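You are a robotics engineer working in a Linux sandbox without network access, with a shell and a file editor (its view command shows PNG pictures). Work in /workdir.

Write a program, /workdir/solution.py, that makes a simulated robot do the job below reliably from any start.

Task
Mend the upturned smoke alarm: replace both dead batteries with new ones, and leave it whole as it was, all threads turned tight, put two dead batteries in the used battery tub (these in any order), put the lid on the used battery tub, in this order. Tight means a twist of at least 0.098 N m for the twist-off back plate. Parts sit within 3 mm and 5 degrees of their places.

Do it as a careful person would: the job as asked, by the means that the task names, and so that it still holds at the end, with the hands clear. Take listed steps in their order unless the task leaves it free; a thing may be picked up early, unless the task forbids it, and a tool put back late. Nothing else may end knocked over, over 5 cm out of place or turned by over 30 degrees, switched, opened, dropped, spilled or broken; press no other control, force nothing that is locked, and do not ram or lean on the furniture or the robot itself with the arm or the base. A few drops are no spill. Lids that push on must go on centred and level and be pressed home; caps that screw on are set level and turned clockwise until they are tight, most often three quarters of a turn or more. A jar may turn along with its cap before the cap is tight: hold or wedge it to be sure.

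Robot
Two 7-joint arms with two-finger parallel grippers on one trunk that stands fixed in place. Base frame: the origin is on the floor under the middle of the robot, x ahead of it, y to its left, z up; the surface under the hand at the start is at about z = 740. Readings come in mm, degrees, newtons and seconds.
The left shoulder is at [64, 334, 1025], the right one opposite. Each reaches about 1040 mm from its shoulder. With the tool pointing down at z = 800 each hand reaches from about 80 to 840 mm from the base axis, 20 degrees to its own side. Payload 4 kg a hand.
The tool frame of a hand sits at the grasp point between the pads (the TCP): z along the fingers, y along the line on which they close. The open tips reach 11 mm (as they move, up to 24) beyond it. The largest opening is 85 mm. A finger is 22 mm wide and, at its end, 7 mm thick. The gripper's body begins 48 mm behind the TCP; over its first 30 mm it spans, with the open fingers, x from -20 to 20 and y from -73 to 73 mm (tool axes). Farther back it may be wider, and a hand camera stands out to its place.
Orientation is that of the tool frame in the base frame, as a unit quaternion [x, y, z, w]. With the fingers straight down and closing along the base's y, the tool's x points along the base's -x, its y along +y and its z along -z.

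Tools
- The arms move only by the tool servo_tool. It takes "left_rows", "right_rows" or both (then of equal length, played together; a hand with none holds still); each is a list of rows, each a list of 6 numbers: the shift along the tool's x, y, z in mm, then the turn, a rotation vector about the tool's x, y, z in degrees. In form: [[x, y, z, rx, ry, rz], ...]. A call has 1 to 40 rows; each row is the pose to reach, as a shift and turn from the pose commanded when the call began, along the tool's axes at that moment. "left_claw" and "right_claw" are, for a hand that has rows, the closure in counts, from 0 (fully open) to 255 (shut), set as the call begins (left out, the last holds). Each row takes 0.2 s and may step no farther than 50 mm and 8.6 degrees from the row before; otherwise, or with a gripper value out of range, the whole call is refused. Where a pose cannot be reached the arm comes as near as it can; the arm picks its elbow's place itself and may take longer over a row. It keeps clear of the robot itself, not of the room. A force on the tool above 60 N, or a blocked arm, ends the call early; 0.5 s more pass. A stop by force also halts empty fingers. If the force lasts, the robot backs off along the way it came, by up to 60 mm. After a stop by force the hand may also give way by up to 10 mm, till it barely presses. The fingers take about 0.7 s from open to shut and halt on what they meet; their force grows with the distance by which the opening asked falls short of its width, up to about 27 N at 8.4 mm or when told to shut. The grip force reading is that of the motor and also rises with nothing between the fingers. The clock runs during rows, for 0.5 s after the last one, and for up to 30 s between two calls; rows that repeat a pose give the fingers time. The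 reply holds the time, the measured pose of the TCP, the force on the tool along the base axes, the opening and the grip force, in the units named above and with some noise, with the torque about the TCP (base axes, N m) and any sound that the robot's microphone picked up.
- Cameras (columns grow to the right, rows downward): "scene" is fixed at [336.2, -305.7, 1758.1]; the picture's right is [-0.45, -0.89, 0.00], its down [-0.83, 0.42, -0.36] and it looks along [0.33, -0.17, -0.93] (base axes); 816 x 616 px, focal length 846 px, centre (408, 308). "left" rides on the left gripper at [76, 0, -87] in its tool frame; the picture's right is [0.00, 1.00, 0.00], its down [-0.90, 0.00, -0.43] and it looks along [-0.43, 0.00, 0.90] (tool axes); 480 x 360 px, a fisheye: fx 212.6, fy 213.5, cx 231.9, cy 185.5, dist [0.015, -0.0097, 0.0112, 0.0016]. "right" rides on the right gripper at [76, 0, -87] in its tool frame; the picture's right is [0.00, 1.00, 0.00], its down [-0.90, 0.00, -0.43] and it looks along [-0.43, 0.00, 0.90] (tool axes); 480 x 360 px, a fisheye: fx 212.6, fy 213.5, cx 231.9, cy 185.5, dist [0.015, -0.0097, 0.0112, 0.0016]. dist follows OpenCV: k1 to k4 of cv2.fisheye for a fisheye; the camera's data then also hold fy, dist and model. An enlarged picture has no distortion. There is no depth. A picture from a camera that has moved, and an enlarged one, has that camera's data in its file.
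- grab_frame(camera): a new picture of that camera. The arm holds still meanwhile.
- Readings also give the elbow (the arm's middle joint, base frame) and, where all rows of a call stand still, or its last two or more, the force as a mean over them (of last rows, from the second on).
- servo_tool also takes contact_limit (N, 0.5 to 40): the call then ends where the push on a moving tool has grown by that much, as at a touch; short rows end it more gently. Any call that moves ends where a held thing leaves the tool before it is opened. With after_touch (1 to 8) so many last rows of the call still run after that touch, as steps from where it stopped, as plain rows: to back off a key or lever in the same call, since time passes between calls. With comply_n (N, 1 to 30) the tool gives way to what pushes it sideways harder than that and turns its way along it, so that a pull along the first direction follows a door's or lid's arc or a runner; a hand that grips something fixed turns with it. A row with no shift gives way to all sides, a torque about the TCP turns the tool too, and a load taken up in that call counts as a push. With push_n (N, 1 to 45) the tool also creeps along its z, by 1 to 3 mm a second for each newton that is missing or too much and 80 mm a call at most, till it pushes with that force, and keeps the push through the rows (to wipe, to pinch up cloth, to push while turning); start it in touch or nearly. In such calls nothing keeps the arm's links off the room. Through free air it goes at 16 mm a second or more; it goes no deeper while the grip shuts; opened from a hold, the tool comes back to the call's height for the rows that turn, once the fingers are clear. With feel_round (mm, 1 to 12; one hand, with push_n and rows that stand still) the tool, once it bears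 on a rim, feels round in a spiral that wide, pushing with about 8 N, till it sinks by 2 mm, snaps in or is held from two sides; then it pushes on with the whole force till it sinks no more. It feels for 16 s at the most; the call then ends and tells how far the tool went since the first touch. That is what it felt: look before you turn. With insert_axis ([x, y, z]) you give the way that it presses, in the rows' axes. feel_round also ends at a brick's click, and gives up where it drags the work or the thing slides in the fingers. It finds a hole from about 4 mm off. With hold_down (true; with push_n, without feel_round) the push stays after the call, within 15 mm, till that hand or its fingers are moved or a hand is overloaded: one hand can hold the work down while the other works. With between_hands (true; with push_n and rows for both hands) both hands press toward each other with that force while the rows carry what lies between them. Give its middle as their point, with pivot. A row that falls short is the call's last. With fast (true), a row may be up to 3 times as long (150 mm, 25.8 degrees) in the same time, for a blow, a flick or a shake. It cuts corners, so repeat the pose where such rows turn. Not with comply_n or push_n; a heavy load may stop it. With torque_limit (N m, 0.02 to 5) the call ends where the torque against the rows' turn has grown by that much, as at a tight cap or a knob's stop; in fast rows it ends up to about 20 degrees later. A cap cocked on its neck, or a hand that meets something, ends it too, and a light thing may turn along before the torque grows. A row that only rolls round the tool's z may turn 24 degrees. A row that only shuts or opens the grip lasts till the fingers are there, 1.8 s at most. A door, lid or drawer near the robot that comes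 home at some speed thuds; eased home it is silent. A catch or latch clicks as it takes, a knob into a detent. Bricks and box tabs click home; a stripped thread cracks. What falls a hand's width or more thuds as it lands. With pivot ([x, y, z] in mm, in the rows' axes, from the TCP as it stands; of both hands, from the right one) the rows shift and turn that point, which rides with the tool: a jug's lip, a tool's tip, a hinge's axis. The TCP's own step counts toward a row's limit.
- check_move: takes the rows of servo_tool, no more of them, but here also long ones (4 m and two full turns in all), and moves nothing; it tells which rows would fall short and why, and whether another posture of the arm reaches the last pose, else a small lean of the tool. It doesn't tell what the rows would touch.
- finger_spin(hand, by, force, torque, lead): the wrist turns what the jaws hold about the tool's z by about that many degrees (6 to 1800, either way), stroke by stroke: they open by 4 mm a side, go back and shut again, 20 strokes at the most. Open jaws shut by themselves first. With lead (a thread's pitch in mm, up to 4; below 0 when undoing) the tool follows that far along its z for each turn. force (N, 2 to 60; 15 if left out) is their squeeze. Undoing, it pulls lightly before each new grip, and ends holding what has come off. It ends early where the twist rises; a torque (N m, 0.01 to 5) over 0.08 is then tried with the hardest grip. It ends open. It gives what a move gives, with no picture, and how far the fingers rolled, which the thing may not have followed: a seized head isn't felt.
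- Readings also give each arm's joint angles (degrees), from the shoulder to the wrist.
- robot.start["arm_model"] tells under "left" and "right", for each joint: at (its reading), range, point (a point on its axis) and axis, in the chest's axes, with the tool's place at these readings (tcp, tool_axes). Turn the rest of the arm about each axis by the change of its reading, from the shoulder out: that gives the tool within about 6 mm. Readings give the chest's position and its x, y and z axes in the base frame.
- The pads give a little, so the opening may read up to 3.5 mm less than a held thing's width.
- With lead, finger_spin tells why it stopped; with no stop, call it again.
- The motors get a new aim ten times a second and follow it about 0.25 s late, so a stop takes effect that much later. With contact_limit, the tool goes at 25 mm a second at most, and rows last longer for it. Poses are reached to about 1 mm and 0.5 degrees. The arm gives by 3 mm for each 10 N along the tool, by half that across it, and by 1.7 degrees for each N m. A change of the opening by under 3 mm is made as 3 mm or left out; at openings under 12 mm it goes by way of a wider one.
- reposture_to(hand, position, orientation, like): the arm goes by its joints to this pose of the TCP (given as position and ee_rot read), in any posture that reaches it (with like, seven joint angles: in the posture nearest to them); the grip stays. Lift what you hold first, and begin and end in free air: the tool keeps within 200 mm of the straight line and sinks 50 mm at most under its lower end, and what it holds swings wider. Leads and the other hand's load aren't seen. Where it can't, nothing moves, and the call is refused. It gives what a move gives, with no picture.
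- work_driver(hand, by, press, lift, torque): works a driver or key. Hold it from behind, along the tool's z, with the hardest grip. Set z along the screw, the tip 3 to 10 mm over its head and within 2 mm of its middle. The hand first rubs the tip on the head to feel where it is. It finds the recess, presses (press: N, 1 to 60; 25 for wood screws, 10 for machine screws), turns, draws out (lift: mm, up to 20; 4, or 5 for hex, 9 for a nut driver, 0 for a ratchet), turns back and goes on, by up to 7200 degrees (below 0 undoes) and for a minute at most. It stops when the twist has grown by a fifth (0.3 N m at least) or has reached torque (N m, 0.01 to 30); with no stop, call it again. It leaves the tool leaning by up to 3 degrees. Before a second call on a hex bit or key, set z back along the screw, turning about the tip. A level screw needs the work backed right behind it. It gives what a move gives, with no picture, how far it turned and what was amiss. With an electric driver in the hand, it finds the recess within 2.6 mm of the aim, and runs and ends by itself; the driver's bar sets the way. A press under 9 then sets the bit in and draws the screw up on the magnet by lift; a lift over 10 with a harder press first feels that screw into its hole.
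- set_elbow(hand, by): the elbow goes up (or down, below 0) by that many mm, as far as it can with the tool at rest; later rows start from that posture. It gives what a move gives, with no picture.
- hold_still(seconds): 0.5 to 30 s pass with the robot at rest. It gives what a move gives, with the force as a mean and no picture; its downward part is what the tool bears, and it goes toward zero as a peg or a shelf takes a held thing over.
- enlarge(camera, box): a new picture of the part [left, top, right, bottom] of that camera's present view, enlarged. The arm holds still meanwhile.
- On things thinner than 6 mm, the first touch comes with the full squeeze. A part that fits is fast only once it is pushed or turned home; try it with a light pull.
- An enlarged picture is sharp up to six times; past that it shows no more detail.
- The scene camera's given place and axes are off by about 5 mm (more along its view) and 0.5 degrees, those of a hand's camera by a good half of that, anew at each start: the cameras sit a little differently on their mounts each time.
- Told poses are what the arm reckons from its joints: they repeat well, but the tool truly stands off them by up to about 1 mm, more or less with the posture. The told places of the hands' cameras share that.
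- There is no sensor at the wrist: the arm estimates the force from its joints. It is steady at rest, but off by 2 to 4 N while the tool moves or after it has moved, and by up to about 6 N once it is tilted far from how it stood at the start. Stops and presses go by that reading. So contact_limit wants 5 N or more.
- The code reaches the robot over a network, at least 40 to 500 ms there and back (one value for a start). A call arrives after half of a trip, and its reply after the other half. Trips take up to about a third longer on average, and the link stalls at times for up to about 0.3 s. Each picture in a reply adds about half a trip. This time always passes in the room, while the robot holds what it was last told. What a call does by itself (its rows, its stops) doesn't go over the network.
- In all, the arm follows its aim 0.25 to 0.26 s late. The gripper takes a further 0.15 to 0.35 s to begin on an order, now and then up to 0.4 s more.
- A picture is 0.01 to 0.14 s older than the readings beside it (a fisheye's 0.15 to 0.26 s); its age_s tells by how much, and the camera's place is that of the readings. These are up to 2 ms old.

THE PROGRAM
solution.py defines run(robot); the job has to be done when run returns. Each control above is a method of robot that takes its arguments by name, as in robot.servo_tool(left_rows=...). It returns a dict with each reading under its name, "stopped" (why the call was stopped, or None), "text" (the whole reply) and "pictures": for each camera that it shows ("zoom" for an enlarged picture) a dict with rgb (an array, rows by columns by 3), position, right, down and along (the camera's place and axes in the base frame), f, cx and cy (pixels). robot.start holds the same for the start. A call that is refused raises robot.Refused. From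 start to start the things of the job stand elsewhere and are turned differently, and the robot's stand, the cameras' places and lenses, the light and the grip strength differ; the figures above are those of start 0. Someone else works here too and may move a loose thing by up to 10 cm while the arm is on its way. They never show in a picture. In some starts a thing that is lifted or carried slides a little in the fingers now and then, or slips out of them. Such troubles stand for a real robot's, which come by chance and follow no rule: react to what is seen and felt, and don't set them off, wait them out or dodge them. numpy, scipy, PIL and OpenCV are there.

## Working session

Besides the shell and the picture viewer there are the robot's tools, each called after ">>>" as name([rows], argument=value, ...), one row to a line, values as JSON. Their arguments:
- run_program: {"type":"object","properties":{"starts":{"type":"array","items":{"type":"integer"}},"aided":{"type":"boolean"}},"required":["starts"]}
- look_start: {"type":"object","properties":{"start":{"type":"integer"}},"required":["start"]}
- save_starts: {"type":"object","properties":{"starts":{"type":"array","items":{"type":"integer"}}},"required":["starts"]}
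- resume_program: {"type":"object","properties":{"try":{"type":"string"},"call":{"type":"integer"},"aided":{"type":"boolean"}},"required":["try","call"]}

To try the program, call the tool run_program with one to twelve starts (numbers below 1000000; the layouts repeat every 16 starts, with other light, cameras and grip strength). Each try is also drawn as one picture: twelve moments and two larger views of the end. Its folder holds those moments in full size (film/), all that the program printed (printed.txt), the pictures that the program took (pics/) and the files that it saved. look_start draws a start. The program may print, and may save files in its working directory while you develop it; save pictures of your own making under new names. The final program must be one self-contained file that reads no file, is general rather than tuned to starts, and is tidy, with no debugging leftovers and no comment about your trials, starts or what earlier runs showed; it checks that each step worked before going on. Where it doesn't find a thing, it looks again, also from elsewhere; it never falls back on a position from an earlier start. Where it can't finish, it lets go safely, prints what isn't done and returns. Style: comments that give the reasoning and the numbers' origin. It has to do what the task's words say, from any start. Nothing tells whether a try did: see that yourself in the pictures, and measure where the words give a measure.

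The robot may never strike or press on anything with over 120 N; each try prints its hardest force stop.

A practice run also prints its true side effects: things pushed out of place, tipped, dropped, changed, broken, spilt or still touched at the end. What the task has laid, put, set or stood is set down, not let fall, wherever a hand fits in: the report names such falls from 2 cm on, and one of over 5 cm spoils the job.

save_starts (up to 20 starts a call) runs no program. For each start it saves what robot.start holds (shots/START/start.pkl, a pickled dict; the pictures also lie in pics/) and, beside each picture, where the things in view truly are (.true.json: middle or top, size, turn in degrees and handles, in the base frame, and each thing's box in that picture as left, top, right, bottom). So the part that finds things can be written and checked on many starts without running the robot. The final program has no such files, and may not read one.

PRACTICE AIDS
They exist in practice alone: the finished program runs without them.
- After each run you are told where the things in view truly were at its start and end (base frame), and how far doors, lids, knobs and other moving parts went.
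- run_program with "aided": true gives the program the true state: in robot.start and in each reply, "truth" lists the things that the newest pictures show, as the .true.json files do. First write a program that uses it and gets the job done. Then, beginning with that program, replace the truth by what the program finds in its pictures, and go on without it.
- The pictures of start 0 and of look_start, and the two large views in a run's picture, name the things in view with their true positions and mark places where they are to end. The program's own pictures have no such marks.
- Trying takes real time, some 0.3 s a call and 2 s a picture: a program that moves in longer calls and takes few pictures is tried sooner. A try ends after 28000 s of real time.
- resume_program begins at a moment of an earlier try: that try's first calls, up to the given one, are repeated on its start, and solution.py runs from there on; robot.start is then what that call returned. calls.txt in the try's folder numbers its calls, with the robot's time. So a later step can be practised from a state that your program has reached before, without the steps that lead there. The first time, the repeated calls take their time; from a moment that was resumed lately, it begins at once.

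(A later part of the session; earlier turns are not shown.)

```bash
cd /workdir; cat src/0_head.py src/a_geometry.py src/c_arm.py
```

```text
"""Mends the upturned smoke alarm and shuts its dead batteries into the used battery tub.

The right hand does the work and its camera does all the seeing; the left hand only holds the
alarm down while a cell is pulled. Each thing is found afresh just before it is handled, and
each step is checked and, if need be, tried again from whatever state the things are in.
"""
from collections import namedtuple

import cv2
import numpy as np
from scipy.ndimage import gaussian_filter1d
from scipy.optimize import least_squares
from scipy.spatial.transform import Rotation


class Trouble(Exception):
    """A step went otherwise than planned; it can be looked at afresh and tried again."""


# ---------------------------------------------------------------------------- geometry

UP = np.array([0.0, 0.0, 1.0])


def turn(vector):
    """Rotation matrix of a rotation vector in degrees."""
    return Rotation.from_rotvec(vector, degrees=True).as_matrix()


def turn_vector(matrix):
    return Rotation.from_matrix(matrix).as_rotvec(degrees=True)


def unit(vector):
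    return vector / np.linalg.norm(vector, axis=-1, keepdims=True)


def wrap(angle, period=360.0):
    return (angle + period / 2) % period - period / 2


def bearing(vector):
    return float(np.degrees(np.arctan2(vector[1], vector[0])))


class Pose:
    """A place p and axes R (columns), in the base frame unless said otherwise."""

    def __init__(self, p, R=np.eye(3)):
        self.p, self.R = np.array(p, float), np.array(R, float)

    def __mul__(self, other):
        return Pose(self.at(other.p), self.R @ other.R)

    def inverse(self):
        return Pose(-self.p @ self.R, self.R.T)

    def at(self, points):
        return np.asarray(points, float) @ self.R.T + self.p

    def moved(self, shift=(0, 0, 0), twist=(0, 0, 0)):
        """Shifted along and turned about the base's axes."""
        return Pose(self.p + shift, turn(twist) @ self.R)

    def raised(self, by):
        """Shifted along its own z."""
        return self * Pose(by * UP)

    def spun(self, by):
        """Turned about its own z."""
        return self * flat([0, 0, 0], by)

    def at_place(self, p):
        return Pose(p, self.R)

    def at_height(self, z):
        return Pose([self.p[0], self.p[1], z], self.R)

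    @property
    def yaw(self):
        return float(np.degrees(np.arctan2(self.R[1, 0] - self.R[0, 1], self.R[0, 0] + self.R[1, 1])))

    @property
    def lean(self):
        """The level rotation vector that follows the yaw."""
        return turn_vector(self.R @ turn(-self.yaw * UP))

    @property
    def tilt(self):
        return float(np.linalg.norm(self.lean))


def flat(p, yaw):
    return Pose(p, turn(yaw * UP))


def apart(a, b):
    """Level distance between two poses."""
    return float(np.linalg.norm((a.p - b.p)[:2]))


def patch(pose, xs, ys, z=0.0, grain=0.5):
    """A grid of places over the ranges xs and ys, in the plane at z of pose's frame."""
    x, y = (np.arange(low, high + grain / 2, grain) for low, high in (xs, ys))
    return pose.at(np.stack(np.broadcast_arrays(x[:, None], y[None, :], float(z)), axis=-1))


# ---------------------------------------------------------------------------- the arms
# Hands are planned in an upright frame: the tool's frame turned half round its y, so that z runs
# from the fingers to the wrist. The camera then sits 76 mm out on the hand's -x side.

FLIP = np.diag([-1.0, 1.0, -1.0])
LEFT_SHOULDER = np.array([64.0, 334.0, 1025.0])
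RIGHT_SHOULDER = LEFT_SHOULDER * [1, -1, 1]
MID_YAW = 152.0  # the middle of the yaws that the wrist can take over the table


def tip(opening):
    """How far the fingertips reach past the TCP: they swing on links 57.5 mm long."""
    return np.sqrt(57.5 ** 2 - (opening / 2 - 5.5) ** 2) - 33.0


def handy_turn(*poses):
    """0 or 180: the turn of the hand against a thing that suits the wrist best at all its poses."""
    return min((0, 180), key=lambda spin: max(abs(wrap(pose.yaw + spin - MID_YAW)) for pose in poses))


def within_reach(hand, below=0.0):
    """Leans the right hand toward its shoulder, about a point below the TCP, as far as needed.

    By the arm model the wrist's centre lies 310 mm behind the TCP and reaches about 725 mm.
    """
    pivot = hand.raised(-below).p
    step = Pose(pivot, turn(0.5 * unit(np.cross(UP, RIGHT_SHOULDER - pivot)))) * Pose(-pivot)
    for _ in range(50):
        if np.linalg.norm(hand.raised(310).p - RIGHT_SHOULDER) > 720:
            hand = step * hand
    return hand


class Arm:
    """One arm, moved by poses in the base frame.

    Rows count from the pose last commanded, which is never told: aim is the estimate of it.
    """

    def __init__(self, robot, side):
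        self.robot, self.side, self.reply = robot, side, robot.start
        self.aim = self.pose
        self.width = 0.0  # of what the jaws hold
        self.heard = ""

    def read(self, name):
        return np.array(self.reply[f"{self.side}_{name}"], float)

    @property
    def pose(self):
        return Pose(self.read("position"), Rotation.from_quat(self.read("ee_rot")).as_matrix() @ FLIP)

    def play(self, poses, opening=None, **options):
        """One call of servo_tool. Gives whether it ran to its end."""
        steps = [self.aim.inverse() * pose for pose in poses]
        options[f"{self.side}_rows"] = [np.r_[FLIP @ s.p, FLIP @ turn_vector(s.R)].tolist() for s in steps]
        if opening is not None:  # 0 counts are 85.4 mm, and each count shuts by 0.337 mm
            options[f"{self.side}_claw"] = int(np.clip(round((85.4 - opening) / 0.337), 0, 255)) if opening else 255
        self.reply = self.robot.servo_tool(**options)
        self.heard += " ".join(line for line in self.reply["text"].splitlines() if "heard" in line)
        stopped = self.reply["stopped"] or ""
        self.aim = self.pose if stopped or "push_n" in options else poses[-1]
        if self.width and ("left the tool" in stopped or self.read("opening") < self.width - 4):
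            self.width = 0.0
            raise Trouble("it slipped out of the fingers")
        if stopped and not options.keys() & {"contact_limit", "push_n"}:
            raise Trouble(stopped)
        return not stopped

    def move(self, goal, step, opening=None, **options):
        """A straight move in rows of step mm and 8 degrees, then two rows of rest.

        The yaw changes on the side that the wrist can go. Gives whether it got there.
        """
        start = self.aim
        shift, lean = goal.p - start.p, goal.lean - start.lean
        swing = wrap(goal.yaw - MID_YAW) - wrap(start.yaw - MID_YAW)
        count = int(max(np.linalg.norm(shift) / step, (abs(swing) + np.linalg.norm(lean)) / 8)) + 1
        poses = [flat(start.p + t * shift, start.yaw + t * swing).moved(twist=start.lean + t * lean)
                 for t in np.minimum(np.arange(1, count + 3) / count, 1)]
        # 20 rows keep each call's turn under 180 degrees
        return all(self.play(poses[i:i + 20], opening, **options) for i in range(0, len(poses), 20))

    def go(self, goal, opening=None, step=40.0, **options):
        """A move through free air. What it misses by corrects the aim, and so the next move."""
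        for _ in range(3):
            self.move(goal, min(step, 30.0) if self.width else step, opening, **options)
            miss, twist = self.pose.p - goal.p, turn_vector(self.pose.R @ goal.R.T)
            if np.linalg.norm(miss) < 2 and np.linalg.norm(twist) < 1.5:
                self.aim = goal.moved(miss / 2, twist / 2)  # half of a small miss is friction's chance
                return
            self.aim = self.pose
            if np.linalg.norm(self.read("ft_force")) > 12:  # twice what the estimate may be off
                break
        raise Trouble(f"the {self.side} hand doesn't get to {np.round(goal.p)}")

    def feel(self, goal, enough):
        """Goes slowly toward goal till it touches; gives how far short it stands, along its z.

        The force estimate can fake a touch, so one that is more than enough short is tried again.
        """
        for again in (False, True):
            if again:
                self.move(self.aim.raised(3), 3.0)
            self.move(goal, 3.0, contact_limit=6)
            short = (goal.inverse() * self.pose).p[2]
            if short <= enough:
                break
        return short

    def shut(self, width):
        """Grips a thing of that width; the pads' give makes it read up to 3.5 mm less."""
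        self.play([self.aim], 0)
        if not width - 3.5 < self.read("opening") < width + 2.5:
            raise Trouble(f"the jaws met {self.read('opening'):.0f} mm instead of {width:.0f}")
        self.width = width

    def release(self, opening):
        """Takes all push off the thing and opens."""
        self.width = 0.0
        self.move(self.pose, 5.0)
        self.play([self.aim], opening)
        self.play([self.aim] * 2)


# ---------------------------------------------------------------------------- finding things

class Eye:
    """The right hand's camera, and the ways of finding things with it."""

    AREA = np.array([[330.0, -720.0], [790.0, -150.0]])  # where the right hand can work on the table

    def __init__(self, robot, arm):
        self.robot, self.arm = robot, arm
        self.lens = robot.start["pictures"]["right"]
        self.on_hand = arm.pose.inverse() * camera_pose(self.lens)
        self.mount, self.cast = np.zeros(6), np.zeros(3)
        self.table = 740.0  # as the task tells it, till it has been felt
        self.overview = []
        self.last = {}  # where each shape was last known to be

    @property
    def clear(self):
        """The TCP's height for travel: fingers and load pass 25 mm over the closed alarm."""
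        return self.table + 110

    def rise(self, height=None):
        height = height or self.clear
        if self.arm.aim.p[2] < height - 5:
            self.arm.go(within_reach(self.arm.aim.at_height(height)), step=20.0)

    def travel(self, goal, opening=None, height=None):
        """Up to the clear height (or the one given), across, and warily down to goal."""
        height = height or self.clear
        self.rise(height)
        self.arm.go(within_reach(goal.at_height(max(goal.p[2], height))), opening)
        if goal.p[2] < height:
            self.arm.go(goal, step=5.0, contact_limit=10)

    def look(self, centre, half):
        """An enlarged picture that reaches half mm to each side of centre."""
        q = (self.arm.pose * self.on_hand).inverse().at(centre)
        f, off_axis = self.lens["f"], np.hypot(q[0], q[1]) + 1e-6
        middle = [self.lens["cx"], self.lens["cy"]] + f * np.arctan2(off_axis, q[2]) * q[:2] / off_axis
        size, frame = f * np.arctan(half / np.linalg.norm(q)), np.array(self.lens["rgb"].shape[1::-1])
        box = np.r_[np.clip(middle - size, 0, frame - 60), np.clip(middle + size, 60, frame)]
        reply = self.robot.enlarge(camera="right", box=[int(side) for side in box])
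        return View(reply["pictures"]["zoom"], self.arm.pose, self.mount, self.cast)

    def look_down(self, pose, half):
        """A picture from over pose, the hand so far aside that neither fingers nor load hide it."""
        place = np.r_[np.clip(pose.p[:2], *self.AREA), self.clear]
        # Small changes of the opening are dropped, so empty jaws wait at 45 mm, far from any grip's.
        self.travel(flat(place, pose.yaw + handy_turn(pose)) * Pose([90, 0, 0]), None if self.arm.width else 45)
        return self.look(pose.p, half)

    def survey(self, shift):
        """Six pictures from 350 mm up that cover the area; shift varies where they are taken."""
        self.overview = []
        for y in (-620 + shift, -450 + shift, -280 + shift):
            self.travel(flat([600 - shift / 2, y + 76, self.table + 260], 90))
            for x in (470, 730):
                centre = np.array([x, y + 30, self.table])
                self.overview.append((self.look(centre, 200), centre))
        colours = np.concatenate([view.log[::8, ::8].reshape(-1, 3) for view, _ in self.overview])
        self.cast[:] = np.median(colours - colours[:, 1:2], axis=0)  # most of it all is table

    def leads(self, shape, wanted):
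        """The three likeliest places of shape in the survey's pictures."""
        hits = [(score, pose) for view, centre in self.overview for floor in shape.floors[::2]
                for score, pose in search(view, shape, Pose(centre).raised(floor + shape.rest), 135, 1.5, 3)
                if score > shape.sure - 0.15 and wanted(pose) and view.shows(shape, pose)]
        leads = []
        for _, pose in sorted(hits, key=lambda hit: -hit[0]):
            if all(apart(pose, lead) > 40 for lead in leads):
                leads.append(pose)
        return leads[:3]

    def guesses(self, shape, wanted):
        """Where to look: where it was, round about there, then wherever new surveys suggest."""
        first = [self.last[shape]] if shape in self.last else self.leads(shape, wanted)
        yield from first
        for near in first[:1]:
            yield from (near.moved(turn(angle * UP) @ [85, 0, 0]) for angle in range(0, 360, 60))
        for shift in (0, 85):
            self.survey(shift)
            yield from self.leads(shape, wanted)

    def pick_out(self, view, shape, guess, wanted):
        """The best hit round guess: level on one of the floors or else, after a fall, leaning on something."""
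        def best_in(planes):
            hits = [hit for plane in planes for hit in search(view, shape, plane, 65, 1.3, 4)
                    if wanted(hit.pose) and view.shows(shape, hit.pose)]
            # Of two twins, such as the cells, the one at the guess is meant.
            return max(hits, key=lambda hit: hit.score + 0.15 * (apart(hit.pose, guess) < 12), default=Hit(0.0, guess))

        ground = Pose(guess.p).at_height(self.table + shape.rest)
        level = best_in(ground.raised(floor) for floor in shape.floors)
        if level.score > shape.sure + 0.15 or not all(shape.tilt):
            return level
        leaning = best_in(ground.raised(22).moved(twist=turn(angle * UP) @ [30, 0, 0]) for angle in range(0, 360, 45))
        climbed = [climb(view, shape, hit) for hit in (level, leaning) if hit.score > shape.sure - 0.2]
        return max([level] + [hit for hit in climbed if hit.score > level.score + 0.05], key=lambda hit: hit.score)

    def inspect(self, shape, guess, wanted):
        """Searches round guess, moving over a likely hit for a square look. Gives view and pose."""
        for _ in range(3):
            view = self.look_down(guess, shape.radius + 60)
            score, pose = self.pick_out(view, shape, guess, wanted)
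            if score < shape.sure - 0.2:
                return None
            if apart(pose, guess) < 12 and abs(wrap(pose.yaw - guess.yaw, 180)) < 20:
                return (view, pose) if score > shape.sure else None
            guess = pose
        return None

    def sight(self, shape, wanted=lambda pose: True):
        """Finds a thing and measures it in one picture from above. Gives view and pose."""
        for guess in self.guesses(shape, wanted):
            found = self.inspect(shape, guess, wanted)
            if found:
                view, pose = found
                return view, self.note(shape, fit([view], shape, pose, [3, 3, 0, 0, 0, 3])[0], view)
        raise Trouble(f"the {shape.name} is nowhere to be seen")

    def note(self, shape, pose, view):
        """Keeps a thing's pose, the right way round by its marks in view, and gives it."""
        self.last[shape] = max(pose, pose.spun(180), key=lambda pose: shape.front(view, pose))
        return self.last[shape]

    def locate(self, shape, opening, wanted=lambda pose: True, goal=None):
        """Finds a thing, hovers over it as for a grip, and measures its height and tilt too.

        The picture from above gives the line of sight, the one from the hover how far along it
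        the thing lies. goal is where it is to go, which bears on the turn of the hand.
        """
        above, pose = self.sight(shape, wanted)
        views = []
        if isinstance(shape, Cell):  # its flanks tell its height only when seen from the side too
            across = self.arm.aim.R[:, 1]
            self.travel(self.arm.aim.moved(-np.copysign(70, across[0]) * across))
            views.append(self.look(pose.p, shape.radius + 25))
        self.travel(flat(pose.p, pose.yaw + handy_turn(pose, goal or pose)).at_height(self.clear), opening)
        views.append(self.look(pose.p, shape.radius + 25))
        starts = [pose]
        if pose.tilt > 5:  # one picture tells a tilt only to about 10 degrees
            starts += [pose.moved(twist=more * unit(pose.lean)) for more in (-10, -5, 5, 10)]
        heights = self.table + shape.rest + np.arange(0, 60, 2.5)
        pose, agreement = max((triangulate(above, views, shape, start, heights) for start in starts),
                              key=lambda result: result[1])
        if agreement < 0.5:
            raise Trouble(f"the pictures of the {shape.name} don't agree")
        return self.note(shape, pose, above)

    def calibrate(self, plate):
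        """Finds the camera's error on its mount, from pictures of the plate all round and from above.

        Turning the hand swings the error round the true place; so it gives that place too.
        """
        views, hits = [], []
        for yaw, height in ((15, 0), (105, 0), (195, 0), (285, 0), (150, 75)):
            self.travel(flat(plate.p, yaw).at_height(self.clear + height), 85)
            views.append(self.look(plate.p, 65))
            hits.append(search(views[-1], PLATE, plate, 20)[0].pose.p)
        views.append(self.look_down(plate, 65))
        centre = np.mean(hits[:4], axis=0)
        self.mount[:3] += np.mean([(centre - hit) @ view.hand.R for view, hit in zip(views[:4], hits)], axis=0)
        # The task puts a hand camera's error at about 3 mm and 0.3 degrees.
        plate, agreement = fit(views, PLATE, flat(centre, plate.yaw), [3, 3, 0, 0, 0, 3],
                               (3.0, 3.0, 1.5, 0.8), [3, 3, 3, 0.4, 0.4, 0.4])
        if agreement < 0.7:
            self.mount[:] = 0
            raise Trouble("the pictures of the plate don't agree")
        self.last[PLATE] = plate
        return plate

    def free_spot(self, near, avoid):
        """A bare place on the table for a thing and the fingers, close to near and 60 mm from avoid."""
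        spots = [flat(near.p, angle).at_height(self.table) * Pose([radius, 0, 0])
                 for radius in range(140, 340, 25) for angle in sorted(range(0, 360, 15), key=lambda a: abs(a - 180))]
        for spot in spots:
            inside = np.all(spot.p[:2] > self.AREA[0] + 50) and np.all(spot.p[:2] < self.AREA[1] - 50)
            view = min(self.overview, key=lambda station: np.linalg.norm(station[1] - spot.p))[0]
            if inside and all(apart(spot, other) > 60 for other in avoid) and view.plain(spot.p, 72, 0.03):
                if self.look_down(spot, 100).plain(spot.p, 60, 0.07):  # from close by, shadows reach 0.04
                    return spot
                avoid = avoid + [spot]
        raise Trouble("there is no bare place on the table")
```

```bash
cd /workdir; cat src/d_job.py
```

```text
# ---------------------------------------------------------------------------- the job

# width: between the jaws. depth: how far the tips go below the thing's origin, leaving about
# 1.5 mm to what it lies on. wide: the opening to come down with.
Grip = namedtuple("Grip", "width depth wide")
GRIPS = {PLATE: Grip(54.0, 3.2, 63.0), LID: Grip(58.0, 9.0, 72.0),
         NEW_CELL: Grip(14.0, 5.0, 26.0), DEAD_CELL: Grip(14.0, 5.0, 26.0)}

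PLATE_SEAT = 5.4  # the plate's top face over the deck's squares
ENTRY = 30.0  # the plate goes on and off this far to the left of locked: the slots' length
BAY_SIDES = (-14.6, 14.6)  # the cells' axes in the deck's frame; they lie 7.5 mm below the squares
TUB_FLOOR = -31.2  # from the rim
LID_HOME = 3.3  # the closed lid's top over the rim


class Job:
    def __init__(self, robot):
        self.right, self.left = Arm(robot, "right"), Arm(robot, "left")
        self.eye = Eye(robot, self.right)
        self.load, self.held = None, None  # the shape last gripped, and its pose in the hand
        self.locked = None  # the plate's pose on the whole alarm
        self.deck = None
        self.left_out = False
        self.spot, self.bad_spots = None, []
        self.binned = 0
        self.filled = []  # the bays in which a new cell has snapped in
        self.misfit = self.tight = self.lid_snapped = False

    def steps(self):
        """Each step is a name, an attempt that starts from whatever state it finds, and a check."""
        return [
            ("find and measure the alarm", self.measure_up, lambda: self.locked is not None),
            ("take the back plate off", self.take_plate_off, self.plate_is_off),
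            ("put the first dead battery in the tub", self.bin_dead_cell, lambda: self.count_binned() >= 1),
            ("put the second dead battery in the tub", self.bin_dead_cell, lambda: self.count_binned() >= 2),
            ("fit the first new battery", lambda: self.fill_bay(0), lambda: self.bay_is_filled(0)),
            ("fit the second new battery", lambda: self.fill_bay(1), lambda: self.bay_is_filled(1)),
            ("put the back plate on and twist it tight", self.close_alarm, self.alarm_is_closed),
            ("put the lid on the tub", self.close_tub, self.tub_is_closed)]

    def insist(self, name, attempt, check):
        """Tries a step till its check passes. Gives whether it did."""
        for count in range(7):
            # After twice no luck with one grip, the thing is laid down and taken anew.
            if self.holding and count % 3 == 2 and not self.goes_well(name, self.lay_aside):
                self.withdraw()
            if not self.goes_well(name, attempt):
                self.withdraw()
            if not self.holding and self.goes_well(name, check):
                return True
        return False

    def goes_well(self, name, action):
        """Whether an action neither runs into trouble, which is printed, nor gives False."""
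        try:
            result = action()
        except (Trouble, self.right.robot.Refused) as trouble:
            print(f"While trying to {name}: {trouble}")
            return False
        return result is None or result

    def withdraw(self):
        """Brings both hands clear, noting where a thing that is no longer held was lost."""
        if self.held is not None and not self.holding:
            lost, self.held = self.right.pose * self.held, None
            self.eye.last[self.load] = flat(lost.p, lost.yaw).at_height(self.eye.table + 20)
        self.goes_well("draw back", self.eye.rise)
        self.goes_well("draw back", self.let_alarm_go)

    def finish(self):
        """Sets down whatever is still held, and leaves the hands well clear."""
        for action in (self.lay_aside, self.lay_down_here):
            if self.holding:
                self.goes_well("let go", action)
        self.goes_well("draw back", lambda: self.eye.rise(self.eye.clear + 80))

    # ------------------------------------------------------------------------ handling

    @property
    def holding(self):
        return self.right.width > 0

    def grip(self, shape, pose, goal=None, wide=None, lean=(0, 0, 0), higher=0.0):
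        """Comes down over a thing and shuts the jaws on it."""
        grip = GRIPS[shape]
        wide = wide or grip.wide
        if pose.tilt < shape.level:
            pose = flat(pose.p, pose.yaw)
        spin, below = handy_turn(pose, goal or pose), tip(grip.width) - grip.depth + higher
        hand = within_reach(pose.spun(spin).moved(twist=lean).raised(below), below)
        self.eye.travel(hand.raised(18), wide)
        if self.right.feel(hand, 2.0) > 3.5:
            raise Trouble(f"the fingers don't get down beside the {shape.name}")
        try:
            self.right.shut(grip.width)
        except Trouble:
            self.right.release(wide)
            raise
        # The jaws centre the thing and square it; only its place in their plane and its pitch stay.
        held = self.right.pose.inverse() * pose
        self.load, self.held = shape, flat(held.p * [1, 0, 1], spin).moved(twist=held.lean * [0, 1, 0])

    def fetch(self, shape, goal=None):
        """Picks up the plate or the lid: undoes it if it is on the alarm, lays it flat first if it has fallen askew."""
        for _ in range(4):
            pose = self.eye.locate(shape, GRIPS[shape].wide, goal=goal)
            try:
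                if abs(pose.R[2, 1]) > 0.45:  # from 27 degrees on, the lower finger finds no room
                    raise Trouble(f"the {shape.name} leans on its side")
                self.grip(shape, pose, goal)
            except Trouble:
                if self.on_seat(pose):
                    raise
                self.nudge(shape, pose)
                continue
            if self.on_seat(pose):
                self.undo_plate()
            if pose.tilt < 8:
                return
            self.eye.rise(self.eye.clear + 20)  # its low end hangs that much deeper
            self.lay_aside()
        raise Trouble(f"the {shape.name} can't be got hold of")

    def nudge(self, shape, pose):
        """Pushes a thing that the fingers can't get round some 45 mm along its length, away from the alarm."""
        way = unit(pose.R[:, 0] * [1, 1, 0])
        way *= np.copysign(1, way @ (pose.p - self.locked.p))
        hand = flat(pose.p - (shape.radius + 15) * way, bearing(way) + 90)
        hand = hand.spun(handy_turn(hand)).at_height(max(pose.p[2] - 15, self.eye.table + 2) + tip(0))
        self.eye.travel(within_reach(hand), 0)
        self.right.move(within_reach(hand.moved(55 * way)), 5.0, contact_limit=12)
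        self.eye.last[shape] = flat(pose.p + 45 * way, pose.yaw)

    def see_load(self):
        """Measures how the load sits in the fingers, as it may have slid. Gives the view."""
        hand = self.right.pose
        view = self.eye.look((hand * self.held).p, 70)
        pose, agreement = None, 0.35
        for x, z in ((0, 0), (0, -4), (-5, 0), (5, 0)):  # a slide must fit clearly better than none
            other, share = fit([view], self.load, hand * self.held.moved([x, 0, z]), [3, 0.2, 2, 0.2, 3, 0.2])
            if share > agreement + 0.1:
                pose, agreement = other, share
        if pose is None:
            raise Trouble(f"the {self.load.name} doesn't sit as it should in the fingers")
        self.held = hand.inverse() * pose
        return view

    def hand_for(self, target):
        """The hand's pose that brings the load to target."""
        return within_reach(target * self.held.inverse(), -self.held.p[2])

    def either_way(self, target):
        """Of a target that may as well be half turned, the version that suits the wrist."""
        return target.spun(handy_turn(target * self.held.inverse()))

    def carry(self, target):
        """Brings the load to target.

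        The plate crosses the alarm's rim end on and only 14 mm over it: should it fall there,
        it most likely stays face up, with room for the fingers at its sides.
        """
        here, height = self.right.aim * self.held, None
        if self.load is PLATE:
            height = self.eye.table + 90
            if apart(here, target) > 40:
                for place in (here, target):
                    hand = self.hand_for(self.either_way(flat(place.p, bearing(target.p - here.p))))
                    self.eye.travel(hand.at_height(height), height=height)
        self.eye.travel(self.hand_for(target), height=height)

    def lower(self, target, enough):
        """Lowers the load till it bears; gives how far over target it stands."""
        self.right.feel(self.hand_for(target).raised(-8), 8 + enough)
        return self.over(target)

    def over(self, target):
        return (self.right.pose * self.held).p[2] - target.p[2]

    def press(self):
        """Presses the load down till it snaps home, with 25 N at most. Gives whether it did."""
        for _ in range(18):  # the arm gives about 1.5 mm for 2 N
            if "snap" in self.right.heard or self.right.read("ft_force")[2] > 25:
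                break
            self.right.move(self.right.aim.raised(-1.5), 2.0)
        return "snap" in self.right.heard

    def snap_home(self, target, shifts, caught):
        """Lowers the load to target and presses it home. Gives whether it snapped.

        caught is how high it stands where it misses; then the next of the shifts is tried.
        """
        self.right.heard = ""
        for x, y in shifts:
            aside = target * Pose([x, y, 0])
            self.right.go(self.hand_for(aside.raised(caught + 5)), step=10.0)
            height = self.lower(aside, 0.6 * caught)
            if height < -3:  # nothing is there
                break
            if height < 0.6 * caught and self.press():
                return True
        return False

    def put_down(self, opening=None):
        """Lets the load go where it stands, and rises."""
        self.eye.last[self.load], self.held = self.right.pose * self.held, None
        self.right.release(opening or GRIPS[self.load].wide)
        self.right.go(self.right.aim.raised(20), step=10.0)
        self.eye.rise()

    def lay_aside(self):
        """Lays the load on a bare place of the table."""
        spot, self.spot = self.spot or self.eye.free_spot(self.locked, self.bad_spots), None
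        target = self.either_way(spot.raised(self.load.rest))
        self.carry(target.raised(25))
        if self.lower(target, 4) > 7:
            self.bad_spots.append(spot)
            raise Trouble("something lies at the place chosen")
        self.put_down()

    def lay_down_here(self):
        """The last resort: lowers the load onto whatever lies below it."""
        self.lower((self.right.aim * self.held).at_height(self.eye.table + self.load.rest), 100)
        self.put_down()

    # ------------------------------------------------------------------------ the left hand

    def park_left(self):
        """Out of the right arm's way and its camera's view, already turned toward the work."""
        self.left.go(flat([376, 100, 1040], 130), 0)

    def hold_alarm(self):
        """The alarm lies loose in its cradle and weighs less than a cell's clip holds.

        So the shut left fingers press on its rim, leaning 60 degrees to pass under the right hand.
        """
        toward = unit((LEFT_SHOULDER - self.deck.p) * [1, 1, 0])
        rim = flat(self.deck.p + 50 * toward + 4.5 * UP, bearing(toward))
        touch = (rim * Pose([0, 0, 0], turn([0, 60, 0]))).raised(tip(0))
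        self.left_out = True
        self.left.go(touch.raised(50))
        self.left.go(touch.raised(10))
        if not 2 < self.left.feel(touch.raised(-10), 14) < 14:
            raise Trouble("the left fingers don't meet the alarm's rim")
        self.left.play([self.left.aim] * 5, push_n=20, hold_down=True)

    def let_alarm_go(self):
        if self.left_out:
            self.left.go(self.left.aim.raised(50), step=20.0)
            self.left_out = False
            self.park_left()

    # ------------------------------------------------------------------------ opening the alarm

    def measure_up(self):
        """Finds the alarm, feels the height of its plate, and calibrates the camera on it."""
        self.park_left()
        if not self.eye.overview:
            self.eye.survey(0)
        plate = self.eye.sight(PLATE)[1]
        plate = flat(plate.p, plate.yaw)
        height = DECK.rest + PLATE_SEAT
        # 18 mm from the middle the shut fingers miss both the middle hole and the ribs.
        hand = (plate.spun(handy_turn(plate)) * Pose([18, 0, 0])).at_height(self.eye.table + height + tip(0))
        self.eye.travel(hand.raised(18), 0)
        if not 5 < self.right.feel(hand.raised(-15), 18) < 30:
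            raise Trouble("the plate isn't felt where it is seen")
        top = self.right.pose.p[2] - tip(0)
        self.eye.table = top - height
        self.locked = self.eye.calibrate(plate.at_height(top))

    def on_seat(self, plate):
        """Whether the plate lies right down on the alarm, at whatever turn."""
        return apart(plate, self.locked) < 4 and abs(plate.p[2] - self.locked.p[2]) < 2 and plate.tilt < 3

    def plate_angle(self):
        """How far the held plate is turned to the left of locked."""
        return wrap((self.right.aim * self.held).yaw - self.locked.yaw, 180)

    def take_plate_off(self):
        if not self.holding:
            self.spot = self.eye.free_spot(self.locked, self.bad_spots)
            self.fetch(PLATE, self.locked)
        self.lay_aside()

    def undo_plate(self):
        """Turns the plate past the slots' end and lifts it a little, watching that the alarm stays."""
        try:
            self.right.move(self.right.aim.spun(max(ENTRY + 5 - self.plate_angle(), 3)), 5.0)
            self.right.move(self.right.aim.raised(7), 2.0)
            deck = self.locked.raised(-PLATE_SEAT)
            view = self.eye.look(deck.p, 75)
            stays, follows = (fit([view], DECK.rim, deck.raised(z), [1.5, 1.5, 1, 0, 0, 0])[1] for z in (0, 6))
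            if follows > stays:
                self.right.move(self.right.aim.raised(-7), 2.0)
                raise Trouble("the alarm comes up with its plate")
        except Trouble:
            if self.holding:
                self.put_down()
            raise

    def plate_is_off(self):
        """The deck's squares show, and the plate lies clear of the alarm."""
        if apart(self.eye.sight(PLATE)[1], self.locked) < 110:
            return False
        self.eye.last[DECK] = self.locked.raised(-PLATE_SEAT)
        self.see_deck()
        return True

    # ------------------------------------------------------------------------ the cells

    def see_deck(self):
        view, self.deck = self.eye.sight(DECK)
        return view

    def follow_deck(self, view):
        """The alarm has play in its cradle: corrects its pose from a close, partly hidden view."""
        deck, agreement = fit([view], DECK, self.deck, [2, 2, 0, 0, 0, 2])
        if agreement < 0.3:
            raise Trouble("the alarm isn't where it was")
        self.deck = deck

    def bay(self, index):
        """The pose of a cell in that bay, its plus end to the red mark."""
        return self.deck * Pose([0, BAY_SIDES[index], -7.5])

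    def bay_lean(self, index):
        """The hand leans 3 degrees toward the middle, so that its outer finger clears the rim."""
        return 3.0 * np.sign(BAY_SIDES[index]) * self.deck.R[:, 0]

    def bay_of(self, cell):
        """The bay that a cell lies in, or None."""
        for index in (0, 1):
            if apart(cell, self.bay(index)) < 5 and abs(wrap(cell.yaw - self.deck.yaw, 180)) < 8:
                return index
        return None

    def take_cell(self, shape, cell, goal=None):
        """Picks a cell up; if it lies in a bay, pulls it out while the left hand holds the alarm."""
        index = self.bay_of(cell)
        if index is None:
            try:
                self.grip(shape, cell, goal)
            except Trouble:  # if it has rolled, the tray's pegs may stand in the jaws' way
                self.grip(shape, cell, goal, higher=3.0)
            return
        spin = 180 * round(wrap(cell.yaw - self.deck.yaw) / 180)
        # 17.5 mm open, the 7 mm fingers fit into the 15 mm between the cells.
        self.eye.travel(self.deck.spun(spin + handy_turn(cell, goal or cell)).at_height(self.eye.clear), 17.5)
        self.hold_alarm()
        self.follow_deck(self.eye.look(self.deck.p, 65))
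        self.grip(shape, self.bay(index).spun(spin), goal, 17.5, self.bay_lean(index))
        self.right.move(self.right.aim.moved(12 * UP), 1.5)
        if self.over(self.bay(index)) < 9:
            self.put_down(17.5)
            raise Trouble("the cell doesn't come out of its clip")
        self.eye.rise()
        self.let_alarm_go()

    def bin_dead_cell(self):
        if not self.holding:
            tub = self.eye.sight(TUB)[1]
            view = self.see_deck()
            full = [index for index in (0, 1) if view.shows(DEAD_CELL, self.bay(index))]
            if len(full) + self.binned >= 2:
                self.take_cell(DEAD_CELL, self.bay(full[0]))
            else:  # one was dropped on its way
                self.take_cell(DEAD_CELL, self.eye.locate(
                    DEAD_CELL, GRIPS[DEAD_CELL].wide, lambda cell: apart(cell, tub) > 30 and self.bay_of(cell) not in full))
        # The fingers pass the tub's rim only along its middle. Leaning 8 degrees about that line
        # brings the second cell 3.5 mm toward the emptier side, so that it rolls off the first.
        view, tub = self.eye.sight(TUB)
        side = min((-1, 1), key=lambda side: self.brown_area(view, tub, side)) if self.binned else 0
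        target = self.either_way((tub * Pose([0, 0, 0], turn([8 * side, 0, 0]))).raised(TUB_FLOOR + DEAD_CELL.rest))
        self.carry(target.raised(45))
        # On the other cell it stands 14 mm high, on the rim 31, and on the bare table 4 mm low.
        if not -2 < self.lower(target, 22) < 22:
            raise Trouble("the cell doesn't come to the tub's floor")
        self.put_down(16.0)
        self.binned += 1

    @staticmethod
    def brown_area(view, tub, side):
        """The square mm of dead cells' sleeves that show in one half of the tub."""
        half = tub * Pose([0, 11.5 * side, TUB_FLOOR + DEAD_CELL.rest])
        return view.share(DEAD_CELL.hues, half, (42, 11.5)) * 84 * 23

    def count_binned(self):
        """A sleeve shows about 650 square mm; but one cell may hide another that was let go there."""
        view, tub = self.eye.sight(TUB)
        seen = round(sum(self.brown_area(view, tub, side) for side in (-1, 1)) / 650)
        self.binned = max(seen, self.binned) if seen else 0
        return self.binned

    def fill_bay(self, index):
        if index not in self.filled:
            self.snap_in(index)
        if "pop" in self.right.heard:  # it has left its clip again
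            self.press_cells()

    def snap_in(self, index):
        if not self.holding:
            cell = self.eye.locate(NEW_CELL, GRIPS[NEW_CELL].wide,
                                   lambda cell: self.bay_of(cell) not in self.filled, self.bay(index))
            self.take_cell(NEW_CELL, cell, self.bay(index))
        self.carry(self.bay(index).moved(twist=self.bay_lean(index)).raised(20))
        self.follow_deck(self.eye.look(self.deck.p, 70))
        # The bay leaves 1.2 mm at each end, and the cell may have slid. Caught on the deck, it stands 13 mm high.
        shifts = [(along, 0) for along in (0, -1.2, 1.2, -2.4, 2.4)]
        if not self.snap_home(self.bay(index).moved(twist=self.bay_lean(index)), shifts, 13):
            self.lay_aside()
            raise Trouble("the cell doesn't snap into its bay")
        self.put_down(17.0)
        self.filled.append(index)
        del self.eye.last[NEW_CELL]

    def press_cells(self):
        """Presses on each new cell with the shut fingers, and once more if it pops as they leave it."""
        self.see_deck()
        for index in self.filled:
            top = self.bay(index).raised(NEW_CELL.rest)
            hand = within_reach(top.spun(handy_turn(top)).raised(tip(0)), tip(0))
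            for _ in range(3):
                self.eye.travel(hand.raised(10), 0)
                self.right.heard = ""
                self.right.feel(hand.raised(-8), 11)
                self.press()
                self.right.go(hand.raised(10), step=5.0)
                if "pop" not in self.right.heard:
                    break
            else:
                raise Trouble("a cell doesn't stay in its clip")

    def bay_is_filled(self, index):
        """It has snapped in, and lies there with its plus end to the red mark."""
        if index not in self.filled or "pop" in self.right.heard:
            return False
        view, bay = self.see_deck(), self.bay(index)
        if view.shows(NEW_CELL, bay) and NEW_CELL.front(view, bay) > NEW_CELL.front(view, bay.spun(180)):
            return True
        self.filled.remove(index)
        self.eye.last[NEW_CELL] = bay
        return False

    # ------------------------------------------------------------------------ closing up

    def seat(self):
        """The plate's locked pose on the alarm as that lies now, the same way round as before."""
        return self.deck.spun(180 * round(wrap(self.locked.yaw - self.deck.yaw) / 180)).raised(PLATE_SEAT)

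    def close_alarm(self):
        """A cell that has snapped in with one end high meets the plate: the cell then pops out of
        its clip, or the plate locks at a wrong turn. So after either, the cells are pressed level.
        """
        self.tight = False
        if self.misfit:
            self.take_plate_off()
            self.press_cells()
            self.misfit = False
        self.seat_plate()
        plate = self.eye.locate(PLATE, GRIPS[PLATE].wide)
        if not self.on_seat(plate) or not -5 < wrap(plate.yaw - self.locked.yaw) < ENTRY + 8:
            raise Trouble("the plate doesn't lie on its seat")
        self.misfit = True  # till the check shows otherwise, which ends the step
        if "pop" in self.right.heard:
            raise Trouble("a cell has popped out of its clip")
        self.lock_plate(plate)

    def seat_plate(self):
        if not self.holding:
            self.fetch(PLATE, self.seat().spun(ENTRY))
        self.carry(self.seat().spun(ENTRY).raised(12))
        # Plate and rim in one picture: the camera's remaining error drops out of their offset.
        self.deck = fit([self.see_load()], DECK.rim, self.deck, [1, 1, 0, 0, 0, 0])[0]
        target = self.seat().spun(ENTRY)
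        self.right.go(self.hand_for(target.raised(7)))
        if self.lower(target, 2) > 2:  # it rests on the studs or the guides, which stand 4 mm high
            self.right.play([self.right.aim] * 3, push_n=10, feel_round=3)
            self.see_load()
            if self.over(target) > 2:
                raise Trouble("the plate doesn't drop over the studs")
        self.put_down()

    def lock_plate(self, plate):
        """Twists to 0.45 N m: the 0.098 asked, with room for twice the torque estimate's scatter."""
        self.grip(PLATE, plate, self.locked)
        try:
            twists = [self.right.read("ft_torque")[2]]
            while not self.tight and self.plate_angle() > -10:  # at the stop, 0.6 degrees add 0.3 N m
                self.right.move(self.right.aim.spun(-np.clip(self.plate_angle() - 1, 0.6, 7)), 5.0)
                twists.append(self.right.read("ft_torque")[2])
                self.tight = twists[-1] - np.median(twists[:-1]) > 0.45
        finally:
            if self.holding:
                self.put_down()

    def alarm_is_closed(self):
        """The twist was felt, nothing has come loose, and the plate sits as it did at the start."""
        if not self.tight or "pop" in self.right.heard:
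            return False
        plate = self.eye.locate(PLATE, GRIPS[PLATE].wide)
        return self.on_seat(plate) and abs(wrap(plate.yaw - self.locked.yaw)) < 4.5

    def close_tub(self):
        if not self.holding:
            self.fetch(LID)
        target = self.either_way(self.eye.sight(TUB)[1].raised(LID_HOME))
        self.carry(target.raised(20))
        self.see_load()
        # The lid has under 1 mm of play. On the rim instead of round it, it stands 8 mm high.
        if not self.snap_home(target, [(0, 0), (0, 0.8), (0, -0.8), (0.8, 0), (-0.8, 0)], 8):
            raise Trouble("the lid doesn't snap on")
        self.lid_snapped = True
        self.put_down()

    def tub_is_closed(self):
        if not self.lid_snapped:
            return False
        lid = self.eye.locate(LID, GRIPS[LID].wide)
        return abs(lid.p[2] - self.eye.table - TUB.rest - LID_HOME) < 2.5 and lid.tilt < 3


def run(robot):
    job = Job(robot)
    steps = job.steps()
    while steps and job.insist(*steps[0]):
        steps.pop(0)
    job.finish()
    print("Not done: " + "; ".join(step[0] for step in steps) if steps else "The job is done.")
```

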